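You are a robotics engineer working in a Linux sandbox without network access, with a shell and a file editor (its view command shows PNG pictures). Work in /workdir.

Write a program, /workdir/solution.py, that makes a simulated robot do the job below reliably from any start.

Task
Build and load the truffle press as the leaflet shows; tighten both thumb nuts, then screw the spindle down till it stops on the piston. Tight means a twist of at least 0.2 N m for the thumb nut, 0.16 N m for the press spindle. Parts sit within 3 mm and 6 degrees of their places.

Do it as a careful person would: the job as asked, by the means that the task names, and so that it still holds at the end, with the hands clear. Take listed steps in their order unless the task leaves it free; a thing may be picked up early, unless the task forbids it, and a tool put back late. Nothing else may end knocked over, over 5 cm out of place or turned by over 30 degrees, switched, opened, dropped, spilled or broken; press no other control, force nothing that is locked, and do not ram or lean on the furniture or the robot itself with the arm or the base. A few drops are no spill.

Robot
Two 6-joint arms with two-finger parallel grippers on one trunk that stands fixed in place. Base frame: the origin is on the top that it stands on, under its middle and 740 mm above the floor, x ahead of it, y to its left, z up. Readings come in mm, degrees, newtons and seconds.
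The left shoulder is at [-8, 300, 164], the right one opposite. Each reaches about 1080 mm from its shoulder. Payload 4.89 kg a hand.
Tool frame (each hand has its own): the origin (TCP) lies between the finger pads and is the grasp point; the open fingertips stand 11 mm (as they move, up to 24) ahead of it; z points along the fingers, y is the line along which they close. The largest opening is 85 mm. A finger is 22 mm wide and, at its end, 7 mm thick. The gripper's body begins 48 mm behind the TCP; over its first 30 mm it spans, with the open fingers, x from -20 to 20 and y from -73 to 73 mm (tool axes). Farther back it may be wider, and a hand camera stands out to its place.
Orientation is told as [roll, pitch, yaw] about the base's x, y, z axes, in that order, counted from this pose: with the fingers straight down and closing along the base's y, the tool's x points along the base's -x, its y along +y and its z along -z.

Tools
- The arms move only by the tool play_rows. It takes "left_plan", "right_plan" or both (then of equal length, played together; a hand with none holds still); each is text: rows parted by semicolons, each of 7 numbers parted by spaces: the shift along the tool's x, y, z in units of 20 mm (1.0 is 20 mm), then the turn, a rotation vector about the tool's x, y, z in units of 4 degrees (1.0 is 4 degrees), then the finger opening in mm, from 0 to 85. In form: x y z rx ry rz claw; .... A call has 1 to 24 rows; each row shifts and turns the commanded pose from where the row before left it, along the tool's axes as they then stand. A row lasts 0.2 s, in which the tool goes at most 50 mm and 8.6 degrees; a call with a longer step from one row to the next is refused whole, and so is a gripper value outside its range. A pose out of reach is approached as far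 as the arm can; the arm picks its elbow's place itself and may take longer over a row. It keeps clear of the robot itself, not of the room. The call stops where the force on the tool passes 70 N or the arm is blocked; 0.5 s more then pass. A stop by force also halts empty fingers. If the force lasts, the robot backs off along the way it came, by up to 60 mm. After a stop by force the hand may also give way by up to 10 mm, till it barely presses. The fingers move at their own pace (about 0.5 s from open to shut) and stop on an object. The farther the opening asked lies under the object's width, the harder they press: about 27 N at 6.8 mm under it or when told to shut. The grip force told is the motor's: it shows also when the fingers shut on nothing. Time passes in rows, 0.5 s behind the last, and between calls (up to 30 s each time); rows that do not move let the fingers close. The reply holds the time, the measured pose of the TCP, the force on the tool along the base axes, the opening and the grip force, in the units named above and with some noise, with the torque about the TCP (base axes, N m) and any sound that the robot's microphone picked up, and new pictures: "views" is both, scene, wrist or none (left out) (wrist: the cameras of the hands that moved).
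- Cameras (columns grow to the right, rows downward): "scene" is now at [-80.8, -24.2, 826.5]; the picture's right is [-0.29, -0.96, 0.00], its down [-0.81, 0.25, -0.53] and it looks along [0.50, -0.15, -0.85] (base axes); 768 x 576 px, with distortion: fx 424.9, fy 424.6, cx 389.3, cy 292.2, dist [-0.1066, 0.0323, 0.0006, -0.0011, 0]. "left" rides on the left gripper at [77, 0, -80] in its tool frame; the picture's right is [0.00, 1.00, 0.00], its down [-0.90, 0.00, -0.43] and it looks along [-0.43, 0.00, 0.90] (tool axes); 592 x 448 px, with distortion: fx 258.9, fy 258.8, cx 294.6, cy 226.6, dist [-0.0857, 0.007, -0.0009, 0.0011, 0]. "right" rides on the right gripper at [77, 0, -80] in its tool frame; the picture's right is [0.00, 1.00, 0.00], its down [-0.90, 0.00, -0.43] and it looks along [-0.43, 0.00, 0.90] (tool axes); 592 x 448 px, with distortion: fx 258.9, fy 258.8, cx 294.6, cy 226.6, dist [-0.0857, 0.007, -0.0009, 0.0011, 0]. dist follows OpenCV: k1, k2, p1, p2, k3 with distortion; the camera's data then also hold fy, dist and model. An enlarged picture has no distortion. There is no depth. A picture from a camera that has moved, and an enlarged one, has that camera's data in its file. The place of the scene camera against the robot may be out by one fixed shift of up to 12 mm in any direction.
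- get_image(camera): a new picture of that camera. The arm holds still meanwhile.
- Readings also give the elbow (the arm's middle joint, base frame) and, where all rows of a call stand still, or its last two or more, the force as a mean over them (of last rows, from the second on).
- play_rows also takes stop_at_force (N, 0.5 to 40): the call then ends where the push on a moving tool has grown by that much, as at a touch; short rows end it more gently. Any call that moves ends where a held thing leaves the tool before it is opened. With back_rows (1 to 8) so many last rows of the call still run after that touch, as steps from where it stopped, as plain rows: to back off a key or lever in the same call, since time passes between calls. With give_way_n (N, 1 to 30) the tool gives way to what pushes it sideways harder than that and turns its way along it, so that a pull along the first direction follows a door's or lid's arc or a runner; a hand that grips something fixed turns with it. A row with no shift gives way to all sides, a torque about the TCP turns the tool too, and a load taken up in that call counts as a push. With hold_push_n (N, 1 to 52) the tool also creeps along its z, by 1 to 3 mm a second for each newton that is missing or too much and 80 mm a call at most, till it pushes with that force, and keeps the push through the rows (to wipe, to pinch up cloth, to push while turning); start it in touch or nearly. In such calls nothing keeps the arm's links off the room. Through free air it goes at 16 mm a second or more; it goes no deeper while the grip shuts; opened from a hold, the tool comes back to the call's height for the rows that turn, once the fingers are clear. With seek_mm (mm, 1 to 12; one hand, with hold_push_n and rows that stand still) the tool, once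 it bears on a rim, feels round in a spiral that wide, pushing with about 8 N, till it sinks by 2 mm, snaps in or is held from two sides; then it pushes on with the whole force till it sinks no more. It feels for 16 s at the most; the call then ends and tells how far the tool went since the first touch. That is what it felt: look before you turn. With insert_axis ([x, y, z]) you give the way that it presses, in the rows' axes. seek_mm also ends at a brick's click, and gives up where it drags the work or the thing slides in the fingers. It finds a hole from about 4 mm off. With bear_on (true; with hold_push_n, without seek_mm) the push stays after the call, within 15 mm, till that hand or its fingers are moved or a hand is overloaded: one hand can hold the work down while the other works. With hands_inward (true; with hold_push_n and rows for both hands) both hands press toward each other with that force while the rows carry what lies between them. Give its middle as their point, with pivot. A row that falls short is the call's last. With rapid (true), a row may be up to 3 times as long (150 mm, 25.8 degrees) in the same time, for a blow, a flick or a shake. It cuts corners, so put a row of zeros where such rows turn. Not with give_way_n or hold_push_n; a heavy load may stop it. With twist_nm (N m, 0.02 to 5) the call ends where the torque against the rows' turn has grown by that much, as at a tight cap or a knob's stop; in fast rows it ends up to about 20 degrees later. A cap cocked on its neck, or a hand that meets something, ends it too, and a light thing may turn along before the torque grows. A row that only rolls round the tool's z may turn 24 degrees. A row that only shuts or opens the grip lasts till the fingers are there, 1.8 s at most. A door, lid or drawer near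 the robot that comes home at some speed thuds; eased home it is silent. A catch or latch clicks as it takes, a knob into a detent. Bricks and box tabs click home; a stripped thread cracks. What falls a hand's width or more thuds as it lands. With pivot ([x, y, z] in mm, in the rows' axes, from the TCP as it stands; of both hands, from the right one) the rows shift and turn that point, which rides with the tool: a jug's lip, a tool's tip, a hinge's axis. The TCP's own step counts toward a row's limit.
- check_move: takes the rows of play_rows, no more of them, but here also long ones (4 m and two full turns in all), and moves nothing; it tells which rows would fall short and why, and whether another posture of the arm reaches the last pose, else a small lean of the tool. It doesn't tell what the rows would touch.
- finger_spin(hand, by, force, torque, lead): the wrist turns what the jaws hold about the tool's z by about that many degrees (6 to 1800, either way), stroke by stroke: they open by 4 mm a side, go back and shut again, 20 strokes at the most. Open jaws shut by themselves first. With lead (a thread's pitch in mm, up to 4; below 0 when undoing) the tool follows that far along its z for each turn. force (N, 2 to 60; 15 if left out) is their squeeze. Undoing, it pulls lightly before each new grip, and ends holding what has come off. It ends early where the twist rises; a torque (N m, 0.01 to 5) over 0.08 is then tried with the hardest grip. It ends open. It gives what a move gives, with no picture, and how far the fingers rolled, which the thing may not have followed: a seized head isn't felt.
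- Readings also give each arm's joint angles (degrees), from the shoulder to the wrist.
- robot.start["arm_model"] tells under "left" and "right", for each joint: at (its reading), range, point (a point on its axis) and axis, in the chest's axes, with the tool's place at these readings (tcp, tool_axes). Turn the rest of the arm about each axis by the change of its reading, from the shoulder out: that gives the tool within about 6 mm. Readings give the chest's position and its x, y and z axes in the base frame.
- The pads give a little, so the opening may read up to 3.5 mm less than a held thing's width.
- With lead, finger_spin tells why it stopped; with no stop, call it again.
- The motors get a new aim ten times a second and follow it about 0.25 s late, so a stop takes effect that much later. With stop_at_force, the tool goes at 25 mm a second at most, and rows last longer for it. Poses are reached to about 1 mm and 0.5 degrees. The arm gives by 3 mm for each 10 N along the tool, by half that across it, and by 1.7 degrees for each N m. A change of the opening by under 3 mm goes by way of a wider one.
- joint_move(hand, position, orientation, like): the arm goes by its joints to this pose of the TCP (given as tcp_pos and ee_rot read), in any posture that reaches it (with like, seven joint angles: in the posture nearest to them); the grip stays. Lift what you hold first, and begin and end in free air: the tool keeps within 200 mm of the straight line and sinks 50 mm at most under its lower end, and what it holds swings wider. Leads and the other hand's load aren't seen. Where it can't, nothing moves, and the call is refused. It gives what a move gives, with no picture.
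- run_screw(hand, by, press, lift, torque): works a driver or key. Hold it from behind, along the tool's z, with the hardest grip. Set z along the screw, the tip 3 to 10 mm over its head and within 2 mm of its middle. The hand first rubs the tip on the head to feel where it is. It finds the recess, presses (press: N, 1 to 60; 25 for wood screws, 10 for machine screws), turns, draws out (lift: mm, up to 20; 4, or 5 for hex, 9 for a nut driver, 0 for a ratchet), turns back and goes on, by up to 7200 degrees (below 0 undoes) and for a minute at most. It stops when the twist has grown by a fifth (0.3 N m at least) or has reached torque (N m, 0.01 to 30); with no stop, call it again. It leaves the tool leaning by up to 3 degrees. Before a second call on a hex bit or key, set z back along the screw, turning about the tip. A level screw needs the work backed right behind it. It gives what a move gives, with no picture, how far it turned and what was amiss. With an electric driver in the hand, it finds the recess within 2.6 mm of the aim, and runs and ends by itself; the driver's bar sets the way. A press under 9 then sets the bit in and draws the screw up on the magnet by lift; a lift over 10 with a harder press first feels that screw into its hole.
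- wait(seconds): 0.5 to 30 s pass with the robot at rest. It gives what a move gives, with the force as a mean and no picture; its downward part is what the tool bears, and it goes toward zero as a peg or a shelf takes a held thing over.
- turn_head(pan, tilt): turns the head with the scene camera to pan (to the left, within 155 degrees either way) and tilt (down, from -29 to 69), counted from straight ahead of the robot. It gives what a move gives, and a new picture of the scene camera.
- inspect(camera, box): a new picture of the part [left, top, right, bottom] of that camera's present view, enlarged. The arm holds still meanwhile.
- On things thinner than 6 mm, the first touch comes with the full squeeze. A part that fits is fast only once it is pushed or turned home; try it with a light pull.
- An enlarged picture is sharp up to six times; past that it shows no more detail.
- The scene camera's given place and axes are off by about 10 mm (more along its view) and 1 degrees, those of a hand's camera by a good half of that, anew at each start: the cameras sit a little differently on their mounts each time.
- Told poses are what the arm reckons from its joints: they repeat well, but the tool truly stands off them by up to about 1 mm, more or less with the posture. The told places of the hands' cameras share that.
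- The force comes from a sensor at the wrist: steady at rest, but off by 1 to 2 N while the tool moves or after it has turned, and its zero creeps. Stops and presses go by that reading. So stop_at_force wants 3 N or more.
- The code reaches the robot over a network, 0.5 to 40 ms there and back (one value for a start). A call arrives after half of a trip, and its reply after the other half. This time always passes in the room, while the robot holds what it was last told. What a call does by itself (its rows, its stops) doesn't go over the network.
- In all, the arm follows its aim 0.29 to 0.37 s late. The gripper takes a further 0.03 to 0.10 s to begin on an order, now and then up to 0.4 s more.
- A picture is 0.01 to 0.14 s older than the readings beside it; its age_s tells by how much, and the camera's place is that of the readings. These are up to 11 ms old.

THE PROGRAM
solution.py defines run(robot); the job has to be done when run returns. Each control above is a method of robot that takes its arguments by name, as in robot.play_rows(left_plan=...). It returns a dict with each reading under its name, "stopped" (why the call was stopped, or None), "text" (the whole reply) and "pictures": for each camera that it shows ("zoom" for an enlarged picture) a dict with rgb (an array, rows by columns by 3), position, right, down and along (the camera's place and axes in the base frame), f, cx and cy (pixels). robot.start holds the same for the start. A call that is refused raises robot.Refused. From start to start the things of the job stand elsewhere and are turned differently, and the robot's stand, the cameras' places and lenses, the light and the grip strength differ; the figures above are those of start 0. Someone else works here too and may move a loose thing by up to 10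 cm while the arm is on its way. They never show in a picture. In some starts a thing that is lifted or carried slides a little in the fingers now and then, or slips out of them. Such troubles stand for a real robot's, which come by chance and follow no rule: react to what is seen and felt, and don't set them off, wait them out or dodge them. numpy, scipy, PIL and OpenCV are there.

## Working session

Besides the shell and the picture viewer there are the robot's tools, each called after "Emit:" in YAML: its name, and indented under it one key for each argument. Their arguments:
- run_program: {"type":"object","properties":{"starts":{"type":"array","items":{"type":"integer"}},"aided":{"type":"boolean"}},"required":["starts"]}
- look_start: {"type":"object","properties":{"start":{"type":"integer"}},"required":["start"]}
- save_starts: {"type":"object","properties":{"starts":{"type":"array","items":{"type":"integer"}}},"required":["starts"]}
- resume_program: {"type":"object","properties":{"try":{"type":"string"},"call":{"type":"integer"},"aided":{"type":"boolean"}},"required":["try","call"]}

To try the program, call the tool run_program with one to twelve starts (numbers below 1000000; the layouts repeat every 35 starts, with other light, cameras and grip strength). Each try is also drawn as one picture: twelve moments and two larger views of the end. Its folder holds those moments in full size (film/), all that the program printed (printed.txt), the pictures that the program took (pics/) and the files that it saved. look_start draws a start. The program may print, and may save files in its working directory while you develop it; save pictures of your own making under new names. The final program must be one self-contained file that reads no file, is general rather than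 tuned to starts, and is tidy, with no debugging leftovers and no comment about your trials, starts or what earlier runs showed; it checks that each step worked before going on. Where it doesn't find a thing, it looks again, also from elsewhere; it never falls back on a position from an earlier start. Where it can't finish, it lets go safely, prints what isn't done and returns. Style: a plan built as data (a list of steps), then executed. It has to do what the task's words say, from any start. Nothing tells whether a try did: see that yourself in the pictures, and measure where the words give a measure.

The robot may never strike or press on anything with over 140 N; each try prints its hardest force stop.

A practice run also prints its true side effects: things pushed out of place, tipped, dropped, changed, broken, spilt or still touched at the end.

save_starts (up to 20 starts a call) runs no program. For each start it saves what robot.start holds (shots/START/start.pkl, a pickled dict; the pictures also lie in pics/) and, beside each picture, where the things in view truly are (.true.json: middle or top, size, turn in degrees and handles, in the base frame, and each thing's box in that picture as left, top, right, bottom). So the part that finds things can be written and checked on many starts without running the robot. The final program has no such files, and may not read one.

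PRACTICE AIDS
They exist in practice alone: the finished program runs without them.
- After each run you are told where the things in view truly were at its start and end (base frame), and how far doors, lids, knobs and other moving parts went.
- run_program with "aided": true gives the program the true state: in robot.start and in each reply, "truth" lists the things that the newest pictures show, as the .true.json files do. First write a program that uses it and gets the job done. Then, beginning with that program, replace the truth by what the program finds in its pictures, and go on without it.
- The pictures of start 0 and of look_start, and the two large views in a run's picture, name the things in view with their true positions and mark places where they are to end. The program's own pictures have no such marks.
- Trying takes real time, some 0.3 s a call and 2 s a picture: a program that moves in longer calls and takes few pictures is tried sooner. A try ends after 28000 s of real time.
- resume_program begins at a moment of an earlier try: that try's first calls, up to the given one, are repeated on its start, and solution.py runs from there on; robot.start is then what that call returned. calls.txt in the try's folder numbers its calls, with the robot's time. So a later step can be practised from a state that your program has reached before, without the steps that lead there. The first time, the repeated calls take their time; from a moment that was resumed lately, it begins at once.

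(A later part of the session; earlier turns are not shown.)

```bash
cd /workdir; ls dev runs | tail -40; wc -l dev/[0-9]*.py
```

```text
030_start1
030_start11
030_start13
030_start14
030_start16
030_start17
031_start0
031_start13
031_start18
031_start19
031_start4
032_start0
032_start13
032_start18
032_start19
032_start4
033_start38
033_start39
033_start42
033_start47
033_start53
033_start54
034_start36
034_start48
034_start50
034_start74
034_start88
034_start89
035_start20
035_start21
035_start22
035_start23
035_start24
035_start85
036_start25
036_start26
036_start27
036_start28
036_start29
036_start57
   96 dev/00_head.py
  192 dev/10_shapes.py
  247 dev/20_vision.py
  182 dev/22_survey.py
  180 dev/24_bench.py
   72 dev/25_reach.py
  331 dev/26_plan.py
  109 dev/30_arm.py
  431 dev/40_job.py
   37 dev/90_run.py
 1877 total
```

```bash
cd /workdir; cat dev/x.sh dev/build.sh dev/l.sh; cat dev/00_head.py dev/10_shapes.py
```

```text
#!/bin/bash
# development build: program + logging hooks + given files; STATE=path embeds a saved state for resume_program
cd /workdir; cat dev/[0-9]*.py dev/dbg.py dev/hooks.py "$@" > solution.py
[ -n "$STATE" ] && echo "STATE = '$(base64 -w0 $STATE)'" >> solution.py
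python3 -m py_compile solution.py
#!/bin/bash
# the finished program
cd /workdir; cat dev/[0-9]*.py > solution.py; python3 -m py_compile solution.py
#!/bin/bash
# compact log: dev/l.sh RUN_startS [width]
sed 's/stopped in row/SIR/; s/the commanded pose now lies.*//; s/the twist at the wrist rose to the torque asked for/TORQUE/; s/(right hand)//; s/  */ /g' /workdir/runs/$1/log.txt | cut -c1-${2:-260}
"""Build and load the truffle press.

The right hand does the work.  Its camera finds the parts by fitting their edges, every
part is measured again in the fingers, and every fit is felt with the wrist's force sensor.
Lengths are in mm, angles in degrees, forces in N.  A pose is a 4 x 4 matrix.
"""
import copy
import itertools
from collections import namedtuple
from functools import lru_cache

import cv2
import numpy as np
from numpy.linalg import inv as inverse
from scipy import ndimage
from scipy.spatial.transform import Rotation


class Trouble(Exception):
    """A step did not work as it should."""


# ---------------------------------------------------------------- poses

UP = np.array([0.0, 0.0, 1.0])
FINGERS_DOWN = np.diag([-1.0, 1.0, -1.0, 1.0])


def shift(x=0.0, y=0.0, z=0.0):
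    pose = np.eye(4)
    pose[:3, 3] = x, y, z
    return pose


def turn(x=0.0, y=0.0, z=0.0):
    """The turn by this rotation vector."""
    pose = np.eye(4)
    pose[:3, :3] = cv2.Rodrigues(np.radians([x, y, z]))[0]
    return pose


def step(six):
    """A shift and then a turn, given as six numbers."""
    pose = turn(*six[3:])
    pose[:3, 3] = six[:3]
    return pose


def difference(a, b):
    """The six numbers of the step from pose a to pose b, in a's axes."""
    change = inverse(a) @ b
    return np.r_[change[:3, 3], Rotation.from_matrix(change[:3, :3]).as_rotvec(degrees=True)]


def apply(pose, points):
    return np.asarray(points, float) @ pose[:3, :3].T + pose[:3, 3]


def origin(pose):
    return pose[:3, 3].copy()


def heading(pose):
    return np.degrees(np.arctan2(pose[1, 0], pose[0, 0]))


def lean(pose):
    """How far the pose's z axis is off the upright."""
    return np.degrees(np.arccos(np.clip(pose[2, 2], -1, 1)))


def wrap(angle):
    return (angle + 180) % 360 - 180


def length(vectors):
    return np.linalg.norm(vectors, axis=-1)


def unit(vectors):
    return vectors / np.maximum(length(vectors), 1e-9)[..., None]


def around(count):
    """Evenly spread level unit vectors."""
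    angle = np.arange(count) * 2 * np.pi / count
    return np.c_[np.cos(angle), np.sin(angle), np.zeros(count)]


def between(a, b, most=45.0, most_turn=8.0):
    """Poses on the straight way from a to b, in steps no longer than given."""
    change = difference(a, b)
    count = int(np.ceil(max(length(change[:3]) / most, length(change[3:]) / most_turn, 1e-6)))
    return [a @ step(change * (i + 1) / count) for i in range(count)]


# ---------------------------------------------------------------- shapes

def tube(z0, z1, outer, inner=0.0, x=0.0):
    return [x, 0.0, 0.0, 0.0, outer, inner if inner else -1e3, z0, z1]


def block(z0, z1, half_x, half_y, x=0.0, y=0.0):
    return [x, y, half_x, half_y, 0.0, -1e3, z0, z1]


def ring(z, radius, x=0.0, fillet=0.0):
    """Edge elements (point, tangent, fillet radius) along a level circle."""
    out = around(max(16, int(radius * 3)))
    return rounded(radius * out + [x, 0, z], np.cross(UP, out), fillet)


def line(a, b, fillet=0.0):
    """Edge elements along a line; with a fillet, the outline of a rod round that line."""
    a, b = np.array(a, float), np.array(b, float)
    points = np.linspace(a, b, max(3, int(length(b - a) / 2.5)))
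    return rounded(points, np.tile(unit(b - a), (len(points), 1)), fillet)


def rounded(points, tangents, fillet):
    sides = (fillet, -fillet) if fillet else (0.0,)
    return np.vstack([np.c_[points, tangents, np.full(len(points), side)] for side in sides])


def rectangle(z, half_x, half_y, fillet=0.0):
    return np.vstack([line((-half_x + 3, s * half_y, z), (half_x - 3, s * half_y, z), fillet) for s in (-1, 1)]
                     + [line((s * half_x, -half_y + 3, z), (s * half_x, half_y - 3, z), fillet) for s in (-1, 1)])


def contours(x, y, half_x, half_y, outer, inner, z0, z1):
    """All edges of one solid."""
    if not outer:
        return np.vstack([rectangle(z, half_x, half_y) for z in (z0, z1)]) + [x, y, 0, 0, 0, 0, 0]
    rims = [ring(z, radius, x) for z in (z0, z1) for radius in (outer, inner) if radius > 0]
    return np.vstack(rims + [line((x, y, z0), (x, y, z1), outer)] * int(z1 - z0 > 8))


class Shape:
    """Upright solids for collisions and hiding, and the edges that show best from above and from below."""

    def __init__(self, solids, edges=(), colour=None, underside=()):
        self.solids, self.colour = np.array(solids, float), colour
        self.contours = np.vstack([contours(*solid) for solid in self.solids])
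        self.edges, self.underside = (np.vstack(some) if len(some) else self.contours for some in (edges, underside))
        self.height = self.solids[:, 7].max()
        self.pieces = [self.surface(*solid) for solid in self.solids]
        self.skin = np.vstack(self.pieces)
        self.middle = (self.skin.min(0) + self.skin.max(0)) / 2
        self.radius = length(self.skin - self.middle).max()
        self.belly = shift(z=self.solids[self.solids[:, 4].argmax(), 6:].mean())
        self.bore = self.solids[self.solids[:, 7].argmax(), 5]

    @staticmethod
    def surface(x, y, half_x, half_y, outer, inner, z0, z1, spacing=7.0):
        def spread(a, b):
            return np.linspace(a, b, int(np.ceil((b - a) / spacing)) + 1)
        if outer:
            rim = outer * around(max(8, int(6.3 * outer / spacing)))[:, :2]
            lid = np.vstack([r * around(8)[:, :2] for r in spread(max(inner, 0), outer)[:-1]])
        else:
            lid = np.array(list(itertools.product(spread(-half_x, half_x), spread(-half_y, half_y))))
            rim = lid[(np.abs(lid) > np.array([half_x, half_y]) - 1e-6).any(1)]
        layers = [(rim, z) for z in spread(z0, z1)] + [(lid, z0), (lid, z1)]
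        return np.vstack([np.c_[flat + [x, y], np.full(len(flat), z)] for flat, z in layers])

    def distance(self, points):
        """Signed distance of points, given in the shape's own frame."""
        x, y, half_x, half_y, outer, inner, z0, z1 = self.solids.T
        dx, dy = np.abs(points[..., :1] - x) - half_x, np.abs(points[..., 1:2] - y) - half_y
        out = np.hypot(np.maximum(dx, 0), np.maximum(dy, 0))
        side = np.maximum(out + np.minimum(np.maximum(dx, dy), 0) - outer, inner - out)
        end = np.maximum(z0 - points[..., 2:], points[..., 2:] - z1)
        return (np.hypot(np.maximum(side, 0), np.maximum(end, 0)) + np.minimum(np.maximum(side, end), 0)).min(-1)


class Thing:
    """A shape at a pose.  It is `seated` once it is part of the press."""

    def __init__(self, shape, pose, kind=None):
        self.shape, self.pose, self.kind, self.seated = shape, pose, kind, False

    @property
    def middle(self):
        return apply(self.pose, self.shape.middle)

    @property
    def skin(self):
        return apply(self.pose, self.shape.skin)

    def at(self, pose):
        return Thing(self.shape, pose, self.kind)

    def distance(self, points):
        return self.shape.distance(apply(inverse(self.pose), points))


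def standing(thing):
    return lean(thing.pose) < 20


def on_its_side(thing):
    return 20 <= lean(thing.pose) < 160


def turned_over(thing):
    return thing.at(thing.pose @ shift(z=thing.shape.height) @ turn(x=180))


POSTS = (-52.0, 52.0)

# Colours as log(red / green), log(blue / green) and log(green), each less that of the table's wood.
COLOURS = {"wood": (0, 0, 0), "green": (-0.55, 0.16, 0), "steel": (-0.21, 0.28, 0.4), "white": (-0.21, 0.26, 0.7),
           "brass": (-0.04, -0.26, 0), "brown": (0.02, 0.19, -0.55), "black": (-0.2, 0.25, -0.9),
           "beech": (0.01, -0.07, 0.1)}

SHAPES = {
    "frame": Shape(
        [block(0, 16, 80, 50), tube(16, 20, 35, 29.5)]
        + [tube(z0, z1, r, x=x) for x in POSTS for z0, z1, r in ((16, 56, 9), (56, 166, 6), (166, 190, 3))],
        [ring(20, 35), ring(20, 31), ring(16.4, 29), rectangle(13.5, 77.5, 47.5, 2.5)]
        + [ring(z, r, x) for x in POSTS for z, r in ((55.5, 8.7), (165.2, 5.8), (190, 2.2))], "green"),
    "cup": Shape(
        [tube(0, 26, 28, 25), tube(0, 4, 28)], [ring(26, 28), ring(26, 24.9), ring(4, 24.9)], "steel",
        [ring(0, 27), ring(1, 28)]),
    "holder": Shape(
        [tube(0, 18, 31, 26), tube(0, 4, 31, 19)] + [tube(0, 14, 12, 6.5, x) for x in POSTS]
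        + [block(0, 14, 7, 6, x) for x in (-36, 36)],
        [ring(18, 31), ring(18, 27.3), ring(4, 18.9)] + [ring(14, r, x) for x in POSTS for r in (12, 6.5)], "steel"),
    "die": Shape(
        [tube(0, 4, 25, 11), tube(0, 16, 16.5, 13.4)], [ring(16, 13.4), ring(16, 16.5), ring(4, 25)], "brass",
        [ring(0, 11), ring(0, 24), ring(1, 25)]),
    "barrel": Shape(
        [tube(0, 80, 25, 21)], [ring(80, 25), ring(80, 22.4), ring(78.5, 21)], "steel",
        [ring(1.2, 25), ring(0, 23.8), ring(0, 21)]),
    "roll": Shape(
        [tube(0, 58, 17.1), tube(4, 53.6, 19.3)],
        [ring(58, 17.1), ring(53.6, 19.5), ring(4, 19.4), line((0, 0, 4), (0, 0, 53), 19.5)], "brown"),
    "piston": Shape(
        [tube(0, 12, 20.4), tube(0, 24, 11)], [ring(24, 11), ring(12, 20.4), ring(2.8, 20.4)], "white",
        [ring(0, 17.8), ring(2.8, 20.4), ring(12, 20.4)]),
    "crossbar": Shape(
        [tube(0, 14, 15, 6.5)] + [tube(0, 14, 12, 3.4, x) for x in POSTS] + [block(0, 14, 16, 8, x) for x in (-28, 28)],
        [ring(14, 15), ring(14, 7.9), ring(12.5, 6.5)] + [ring(14, r, x) for x in POSTS for r in (12, 3.4)]
        + [line((s * 16, y, 13.5), (s * 40, y, 13.5)) for s in (-1, 1) for y in (-7.8, 7.8)], "green",
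        [ring(0, 15), ring(0, 6.5)] + [ring(z, r, x) for x in POSTS for z, r in ((0, 12), (0, 4.4), (1, 3.4))]
        + [line((s * 16, y, 0.5), (s * 40, y, 0.5)) for s in (-1, 1) for y in (-7.8, 7.8)]),
    "nut": Shape(
        [tube(5, 16, 13.8, 3.2), tube(0, 5, 9, 3.2)], [ring(16, 3.2), ring(16, 11.7), ring(13.7, 13.6)], "brass",
        [ring(0, 7.1), ring(0, 4.2), ring(0.9, 3.3), ring(4, 11.7), ring(6.3, 13.6)]),
    "spindle": Shape(
        [tube(0, 72, 6), tube(72, 78, 9.8), tube(78, 95, 23.6)],
        [ring(95, 21), ring(93, 23.2), ring(80.5, 23.2), ring(78, 21), ring(72, 9.8),
         line((0, 0, 81), (0, 0, 93), 23.4), line((0, 0, 72), (0, 0, 78), 9.8), line((0, 0, 5), (0, 0, 70), 5.4)], "black"),
    "stand": Shape([block(0, 4, 26, 26), tube(0, 40, 16, 6.5)], [ring(40, 16), ring(40, 6.5)], "beech"),
}
SHAPES["spindle"].contours = SHAPES["spindle"].underside = SHAPES["spindle"].edges
SHAPES["nut"].contours = np.vstack([SHAPES["nut"].edges, SHAPES["nut"].underside, line((0, 0, 6.3), (0, 0, 13.7), 13.6)])
LONG = ("frame", "holder", "crossbar")

FOOT = np.array([60.0, -420.0, 0.0])
ROBOT_FEET = [Thing(Shape([tube(-20, 160, radius)]), shift(*place)) for place, radius in ((FOOT, 75), ((0, 0, 0), 50))]


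def tip_ahead(opening):
    """How far the fingertips stand ahead of the TCP."""
    return np.interp(opening, (0, 20, 40, 60, 72, 85), (23.7, 23.6, 22.0, 18.7, 15.6, 11.0))


def hand(tool, opening):
    return Thing(gripper(round(opening)), tool)


@lru_cache(maxsize=None)
def gripper(opening):
    """The hand with its camera, in the tool frame, for an opening in whole mm."""
    tip, half = tip_ahead(opening), opening / 2
    knuckle = np.interp(opening, (0, 40, 85), (59, 65, 73))
    solids = [block(-98, -47, 20, 42), tube(-200, -98, 38), block(-120, -78, 12, 14, x=-41),
              block(-115, -79, 17, 14, x=80), block(-122, -97, 16, 8, x=52)]
    for side in (-1, 1):
        for z0, z1, half_x, y0, y1 in ((tip - 37, tip, 11, half, half + 7),
                                       (tip - 40, tip - 6, 11, half, half + 14),
                                       (tip - 62, tip - 39, 19, max(half - 10, 0), min(half + 36, knuckle)),
                                       (-100, tip - 60, 19, 20, knuckle)):
            solids.append(block(z0, z1, half_x, (y1 - y0) / 2, y=side * (y0 + y1) / 2))
    return Shape(solids)
```

```bash
cd /workdir; dev/x.sh; wc -l solution.py
```

```text
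1983 solution.py
```

Emit:
run_program:
  starts: [30,31,32,33,34,62]

```text
start 30: the program ran to its end; ended at 1111 s after 415 calls; force stops 0; side effects: none; picture: runs/037_start30/film.png
truly, at the start (base frame, mm): press frame middle [317.0, -156.0, 95.0], turned 0.0 degrees; catch cup middle [107.0, -161.0, 13.0], turned 93.0 degrees; die holder middle [329.0, -45.0, 9.0], turned -12.0 degrees; brass die middle [140.0, -46.0, 8.0], turned -133.0 degrees; press barrel middle [577.0, 57.0, 40.0], turned 38.0 degrees; chilled paste roll middle [482.0, -164.0, 29.0], turned -111.0 degrees; press piston middle [460.0, -291.0, 12.0], turned -173.0 degrees; press crossbar middle [277.0, -301.0, 7.0], turned 147.0 degrees; thumb nut middle [197.0, -168.0, 8.0], turned -161.0 degrees; press spindle middle [103.0, -297.0, 16.0], turned -151.0 degrees; leaflet middle [644.0, -205.0, 133.0], turned -90.0 degrees; short card divider middle [508.0, -640.0, 15.0], turned -90.0 degrees; gift box lid middle [380.0, -685.0, 30.0], turned -90.0 degrees; short card divider middle [541.0, -640.0, 15.0], turned -90.0 degrees; small white board middle [473.0, -20.0, 2.0], turned -90.0 degrees; fountain auger middle [400.0, 85.0, 88.0], turned -90.0 degrees
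truly, at the end (base frame, mm): press frame middle [316.0, -156.0, 95.0], turned 1.0 degrees; catch cup middle [317.0, -156.0, 29.0], turned 89.0 degrees; die holder middle [317.0, -156.0, 65.0], turned -179.0 degrees; press barrel middle [318.0, -156.0, 104.0], turned 29.0 degrees; chilled paste roll middle [316.0, -156.0, 105.0], turned -143.0 degrees; press piston middle [318.0, -156.0, 146.0], turned 177.0 degrees; press crossbar middle [317.0, -156.0, 173.0], turned -179.0 degrees; thumb nut middle [264.0, -157.0, 188.0], turned 8.0 degrees; thumb nut middle [368.0, -155.0, 188.0], turned 149.0 degrees; press spindle middle [317.0, -156.0, 205.0], turned 19.0 degrees; fountain base middle [303.0, 320.0, 41.0], turned -90.0 degrees; fountain tower middle [378.0, 185.0, 70.0], turned -90.0 degrees; leaflet middle [639.0, 320.0, 133.0], turned -90.0 degrees; fountain auger middle [400.0, 85.0, 88.0], turned -90.0 degrees; small fountain tier middle [215.0, 200.0, 13.0], turned -90.0 degrees; small white board middle [473.0, -20.0, 2.0], turned -90.0 degrees
[92] Trouble: the fingers missed the die
cpu 133 steps 16

start 31: the program ran to its end; ended at 1202 s after 465 calls; force stops 0; side effects: none; picture: runs/037_start31/film.png
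truly, at the start (base frame, mm): press frame middle [433.0, -270.0, 95.0], turned 53.0 degrees; catch cup middle [323.0, -477.0, 13.0], turned 173.0 degrees; die holder middle [137.0, -205.0, 9.0], turned -94.0 degrees; brass die middle [213.0, -428.0, 8.0], turned -16.0 degrees; press barrel middle [421.0, -135.0, 40.0], turned 92.0 degrees; chilled paste roll middle [532.0, -149.0, 33.0], turned -107.0 degrees; press piston middle [386.0, -574.0, 12.0], turned 117.0 degrees; press crossbar middle [251.0, -579.0, 7.0], turned -165.0 degrees; thumb nut middle [481.0, -426.0, 8.0], turned 110.0 degrees; thumb nut middle [408.0, -419.0, 8.0], turned 114.0 degrees; press spindle middle [212.0, -341.0, 16.0], turned 157.0 degrees; fountain auger middle [450.0, -65.0, 88.0], turned -90.0 degrees; fountain tower middle [428.0, 35.0, 70.0], turned -90.0 degrees; leaflet middle [689.0, 170.0, 133.0], turned -90.0 degrees; auger holder middle [450.0, -65.0, 30.0], turned -90.0 degrees; gift box lid middle [430.0, -835.0, 30.0], turned -90.0 degrees
truly, at the end (base frame, mm): press frame middle [432.0, -270.0, 95.0], turned 52.0 degrees; catch cup middle [433.0, -269.0, 29.0], turned -117.0 degrees; die holder middle [433.0, -269.0, 65.0], turned -128.0 degrees; press barrel middle [433.0, -269.0, 104.0], turned 89.0 degrees; chilled paste roll middle [433.0, -271.0, 105.0], turned -52.0 degrees; press piston middle [433.0, -269.0, 146.0], turned -142.0 degrees; press crossbar middle [432.0, -269.0, 173.0], turned -128.0 degrees; thumb nut middle [400.0, -311.0, 188.0], turned 105.0 degrees; thumb nut middle [464.0, -229.0, 189.0], turned 90.0 degrees; press spindle middle [432.0, -269.0, 206.0], turned 157.0 degrees; fountain auger middle [450.0, -65.0, 88.0], turned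 -90.0 degrees; fountain base middle [353.0, 170.0, 41.0], turned -90.0 degrees; leaflet middle [694.0, -308.0, 133.0], turned -90.0 degrees; small white board middle [513.0, -175.0, 2.0], turned -101.0 degrees; auger holder middle [450.0, -65.0, 30.0], turned -90.0 degrees
[181] Trouble: the fingers missed the piston
[379] Trouble: the spindle does not sit right
cpu 152 steps 16

start 32: the program ran to its end; ended at 1022 s after 338 calls; force stops 0; side effects: none; picture: runs/037_start32/film.png
truly, at the start (base frame, mm): press frame middle [390.0, -205.0, 95.0], turned -90.0 degrees; catch cup middle [290.0, -120.0, 13.0], turned -85.0 degrees; die holder middle [392.0, -18.0, 9.0], turned 17.0 degrees; brass die middle [136.0, -117.0, 8.0], turned -15.0 degrees; press barrel middle [528.0, -272.0, 40.0], turned 13.0 degrees; chilled paste roll middle [558.0, 6.0, 33.0], turned -96.0 degrees; press piston middle [253.0, -272.0, 12.0], turned 38.0 degrees; press crossbar middle [521.0, -163.0, 7.0], turned 41.0 degrees; thumb nut middle [540.0, -339.0, 8.0], turned -27.0 degrees; thumb nut middle [374.0, -384.0, 8.0], turned -172.0 degrees; press spindle middle [546.0, -424.0, 16.0], turned -39.0 degrees; fountain auger middle [450.0, 85.0, 88.0], turned -90.0 degrees; gift box lid middle [430.0, -685.0, 30.0], turned -90.0 degrees; spindle holder middle [460.0, -375.0, 20.0], turned -90.0 degrees; auger holder middle [450.0, 85.0, 30.0], turned -90.0 degrees; short card divider middle [558.0, -640.0, 15.0], turned -90.0 degrees
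truly, at the end (base frame, mm): press frame middle [389.0, -205.0, 95.0], turned -90.0 degrees; catch cup middle [389.0, -205.0, 29.0], turned 36.0 degrees; die holder middle [388.0, -205.0, 65.0], turned 90.0 degrees; press barrel middle [388.0, -206.0, 104.0], turned 103.0 degrees; chilled paste roll middle [388.0, -205.0, 105.0], turned -12.0 degrees; press piston middle [388.0, -205.0, 146.0], turned -171.0 degrees; press crossbar middle [389.0, -206.0, 173.0], turned 90.0 degrees; thumb nut middle [389.0, -153.0, 188.0], turned 127.0 degrees; thumb nut middle [389.0, -257.0, 188.0], turned 51.0 degrees; press spindle middle [389.0, -206.0, 205.0], turned 130.0 degrees; fountain base middle [353.0, 320.0, 41.0], turned -90.0 degrees; fountain tower middle [428.0, 185.0, 70.0], turned -90.0 degrees; small fountain tier middle [265.0, 200.0, 13.0], turned -90.0 degrees; leaflet middle [689.0, 320.0, 133.0], turned -90.0 degrees; fountain auger middle [450.0, 85.0, 88.0], turned -90.0 degrees; spindle holder middle [460.0, -375.0, 20.0], turned -90.0 degrees
cpu 107 steps 16

start 33: the program ran to its end; ended at 1163 s after 650 calls; force stops 0; side effects: none; picture: runs/037_start33/film.png
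truly, at the start (base frame, mm): press frame middle [417.0, -213.0, 95.0], turned 103.0 degrees; catch cup middle [352.0, -63.0, 13.0], turned 39.0 degrees; die holder middle [133.0, -96.0, 9.0], turned -160.0 degrees; brass die middle [279.0, -167.0, 8.0], turned -136.0 degrees; press barrel middle [344.0, -415.0, 40.0], turned 74.0 degrees; chilled paste roll middle [551.0, -23.0, 32.0], turned -63.0 degrees; press piston middle [534.0, -226.0, 12.0], turned -82.0 degrees; press crossbar middle [471.0, -508.0, 7.0], turned -178.0 degrees; thumb nut middle [440.0, -345.0, 8.0], turned 119.0 degrees; thumb nut middle [187.0, -496.0, 8.0], turned 177.0 degrees; press spindle middle [541.0, -334.0, 16.0], turned 5.0 degrees; fountain auger middle [450.0, 35.0, 88.0], turned -90.0 degrees; auger holder middle [450.0, 35.0, 30.0], turned -90.0 degrees; gift box lid middle [430.0, -735.0, 30.0], turned -90.0 degrees; fountain tower middle [428.0, 135.0, 70.0], turned -90.0 degrees; medium fountain tier middle [325.0, 45.0, 15.0], turned -90.0 degrees
truly, at the end (base frame, mm): press frame middle [417.0, -213.0, 95.0], turned 103.0 degrees; catch cup middle [417.0, -212.0, 29.0], turned 113.0 degrees; die holder middle [417.0, -213.0, 65.0], turned -76.0 degrees; brass die middle [417.0, -214.0, 68.0], turned 99.0 degrees; press barrel middle [168.0, -380.0, 25.0], turned 21.0 degrees; chilled paste roll middle [551.0, -23.0, 32.0], turned -63.0 degrees; press piston middle [534.0, -226.0, 12.0], turned -82.0 degrees; press crossbar middle [471.0, -508.0, 7.0], turned -178.0 degrees; thumb nut middle [440.0, -345.0, 8.0], turned 119.0 degrees; thumb nut middle [187.0, -496.0, 8.0], turned 177.0 degrees; press spindle middle [541.0, -334.0, 16.0], turned 5.0 degrees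; fountain base middle [353.0, 270.0, 41.0], turned -90.0 degrees; fountain tower middle [428.0, 135.0, 70.0], turned -90.0 degrees; fountain auger middle [450.0, 35.0, 88.0], turned -90.0 degrees; leaflet middle [689.0, 270.0, 133.0], turned -90.0 degrees; leaflet middle [694.0, -255.0, 133.0], turned -90.0 degrees
[114] Trouble: what the hand held has slipped out
[150] Trouble: the hand can't get at the barrel
[207] Trouble: the barrel is not to be seen
[264] Trouble: the barrel is not to be seen
[327] Trouble: the barrel is not to be seen
[391] Trouble: the barrel is not to be seen
[456] Trouble: the barrel is not to be seen
[519] Trouble: the barrel is not to be seen
[582] Trouble: the barrel is not to be seen
[647] Trouble: the barrel is not to be seen
[647] Giving up, as the barrel is not to be seen. Not done: barrel on the die; paste roll in the barrel; piston on the roll; crossbar on the posts; first thumb nut on its stud; first thumb nut tight; second thumb nut on its stud; second thumb nut tight; spindle in the crossbar; spindle down on the piston
cpu 303 steps 6

start 34: the program ran to its end; ended at 1393 s after 774 calls; force stops 0; side effects: none; picture: runs/037_start34/film.png
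truly, at the start (base frame, mm): press frame middle [486.0, -265.0, 95.0], turned -4.0 degrees; die holder middle [382.0, -147.0, 9.0], turned -175.0 degrees; brass die middle [132.0, -162.0, 8.0], turned -50.0 degrees; press barrel middle [531.0, -440.0, 40.0], turned 171.0 degrees; chilled paste roll middle [210.0, -189.0, 29.0], turned -98.0 degrees; press piston middle [338.0, -62.0, 12.0], turned 7.0 degrees; press crossbar middle [383.0, -525.0, 7.0], turned 134.0 degrees; thumb nut middle [502.0, -360.0, 8.0], turned -137.0 degrees; thumb nut middle [306.0, -238.0, 8.0], turned 7.0 degrees; press spindle middle [332.0, -342.0, 16.0], turned -2.0 degrees; fountain auger middle [450.0, 35.0, 88.0], turned -90.0 degrees; auger holder middle [450.0, 35.0, 30.0], turned -90.0 degrees; small white board middle [523.0, -70.0, 2.0], turned -90.0 degrees; fountain tower middle [428.0, 135.0, 70.0], turned -90.0 degrees; medium fountain tier middle [325.0, 45.0, 15.0], turned -90.0 degrees; leaflet middle [687.0, -241.0, 133.0], turned -91.0 degrees
truly, at the end (base frame, mm): press frame middle [486.0, -265.0, 95.0], turned -4.0 degrees; catch cup middle [486.0, -265.0, 29.0], turned -40.0 degrees; die holder middle [486.0, -264.0, 65.0], turned -5.0 degrees; brass die middle [486.0, -264.0, 68.0], turned 155.0 degrees; press barrel middle [487.0, -265.0, 104.0], turned 166.0 degrees; press piston middle [486.0, -265.0, 146.0], turned -146.0 degrees; press crossbar middle [280.0, -165.0, 15.0], turned 163.0 degrees; thumb nut middle [502.0, -360.0, 8.0], turned -137.0 degrees; thumb nut middle [306.0, -238.0, 8.0], turned 7.0 degrees; press spindle middle [359.0, -338.0, 16.0], turned -109.0 degrees; fountain base middle [353.0, 270.0, 41.0], turned -90.0 degrees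; leaflet middle [687.0, -241.0, 133.0], turned -91.0 degrees; fountain tower middle [428.0, 135.0, 70.0], turned -90.0 degrees; spindle holder middle [460.0, -425.0, 20.0], turned -90.0 degrees; leaflet middle [689.0, 270.0, 133.0], turned -90.0 degrees; small fountain tier middle [265.0, 150.0, 13.0], turned -90.0 degrees
[41] Trouble: the cup is not where it should be
[214] Trouble: what the hand held has slipped out
[298] Trouble: what the hand held has slipped out
[335] Trouble: the hand can't get at the crossbar
[385] Trouble: the hand can't get at the crossbar
[435] Trouble: the hand can't get at the crossbar
[487] Trouble: the hand can't get at the crossbar
[539] Trouble: the hand can't get at the crossbar
[593] Trouble: the crossbar is not to be seen
[650] Trouble: the crossbar is not to be seen
[707] Trouble: the crossbar is not to be seen
[771] Trouble: the crossbar is not to be seen
[771] Giving up, as the crossbar is not to be seen. Not done: crossbar on the posts; first thumb nut on its stud; first thumb nut tight; second thumb nut on its stud; second thumb nut tight; spindle in the crossbar; spindle down on the piston
cpu 343 steps 9

start 62: the program ran to its end; ended at 1275 s after 490 calls; force stops 0; side effects: none; picture: runs/037_start62/film.png
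truly, at the start (base frame, mm): press frame middle [390.0, -455.0, 95.0], turned -90.0 degrees; catch cup middle [318.0, -626.0, 13.0], turned -163.0 degrees; die holder middle [504.0, -386.0, 9.0], turned -95.0 degrees; brass die middle [291.0, -304.0, 8.0], turned 18.0 degrees; press barrel middle [495.0, -512.0, 40.0], turned -35.0 degrees; chilled paste roll middle [546.0, -182.0, 29.0], turned -161.0 degrees; press piston middle [285.0, -472.0, 12.0], turned 87.0 degrees; press crossbar middle [79.0, -586.0, 7.0], turned 44.0 degrees; thumb nut middle [191.0, -384.0, 8.0], turned 180.0 degrees; thumb nut middle [257.0, -535.0, 8.0], turned -89.0 degrees; press spindle middle [204.0, -689.0, 16.0], turned 72.0 degrees; fountain tower middle [428.0, -65.0, 70.0], turned -90.0 degrees; fountain auger middle [450.0, -165.0, 88.0], turned -90.0 degrees; fountain base middle [353.0, 70.0, 41.0], turned -90.0 degrees; gift box lid middle [430.0, -935.0, 30.0], turned -90.0 degrees; small fountain tier middle [265.0, -50.0, 13.0], turned -90.0 degrees
truly, at the end (base frame, mm): press frame middle [390.0, -455.0, 95.0], turned -90.0 degrees; catch cup middle [390.0, -455.0, 29.0], turned -43.0 degrees; die holder middle [390.0, -456.0, 65.0], turned 90.0 degrees; brass die middle [390.0, -456.0, 68.0], turned 135.0 degrees; press barrel middle [390.0, -456.0, 104.0], turned 25.0 degrees; chilled paste roll middle [389.0, -458.0, 105.0], turned 12.0 degrees; press piston middle [390.0, -456.0, 146.0], turned -74.0 degrees; press crossbar middle [390.0, -456.0, 173.0], turned 91.0 degrees; thumb nut middle [390.0, -507.0, 188.0], turned -148.0 degrees; thumb nut middle [389.0, -403.0, 188.0], turned 152.0 degrees; press spindle middle [390.0, -456.0, 205.0], turned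 149.0 degrees; spindle holder middle [460.0, -625.0, 20.0], turned -90.0 degrees; fountain auger middle [450.0, -165.0, 88.0], turned -90.0 degrees; leaflet middle [690.0, -487.0, 133.0], turned -94.0 degrees
[135] Trouble: the fingers missed the roll
cpu 161 steps 16
```

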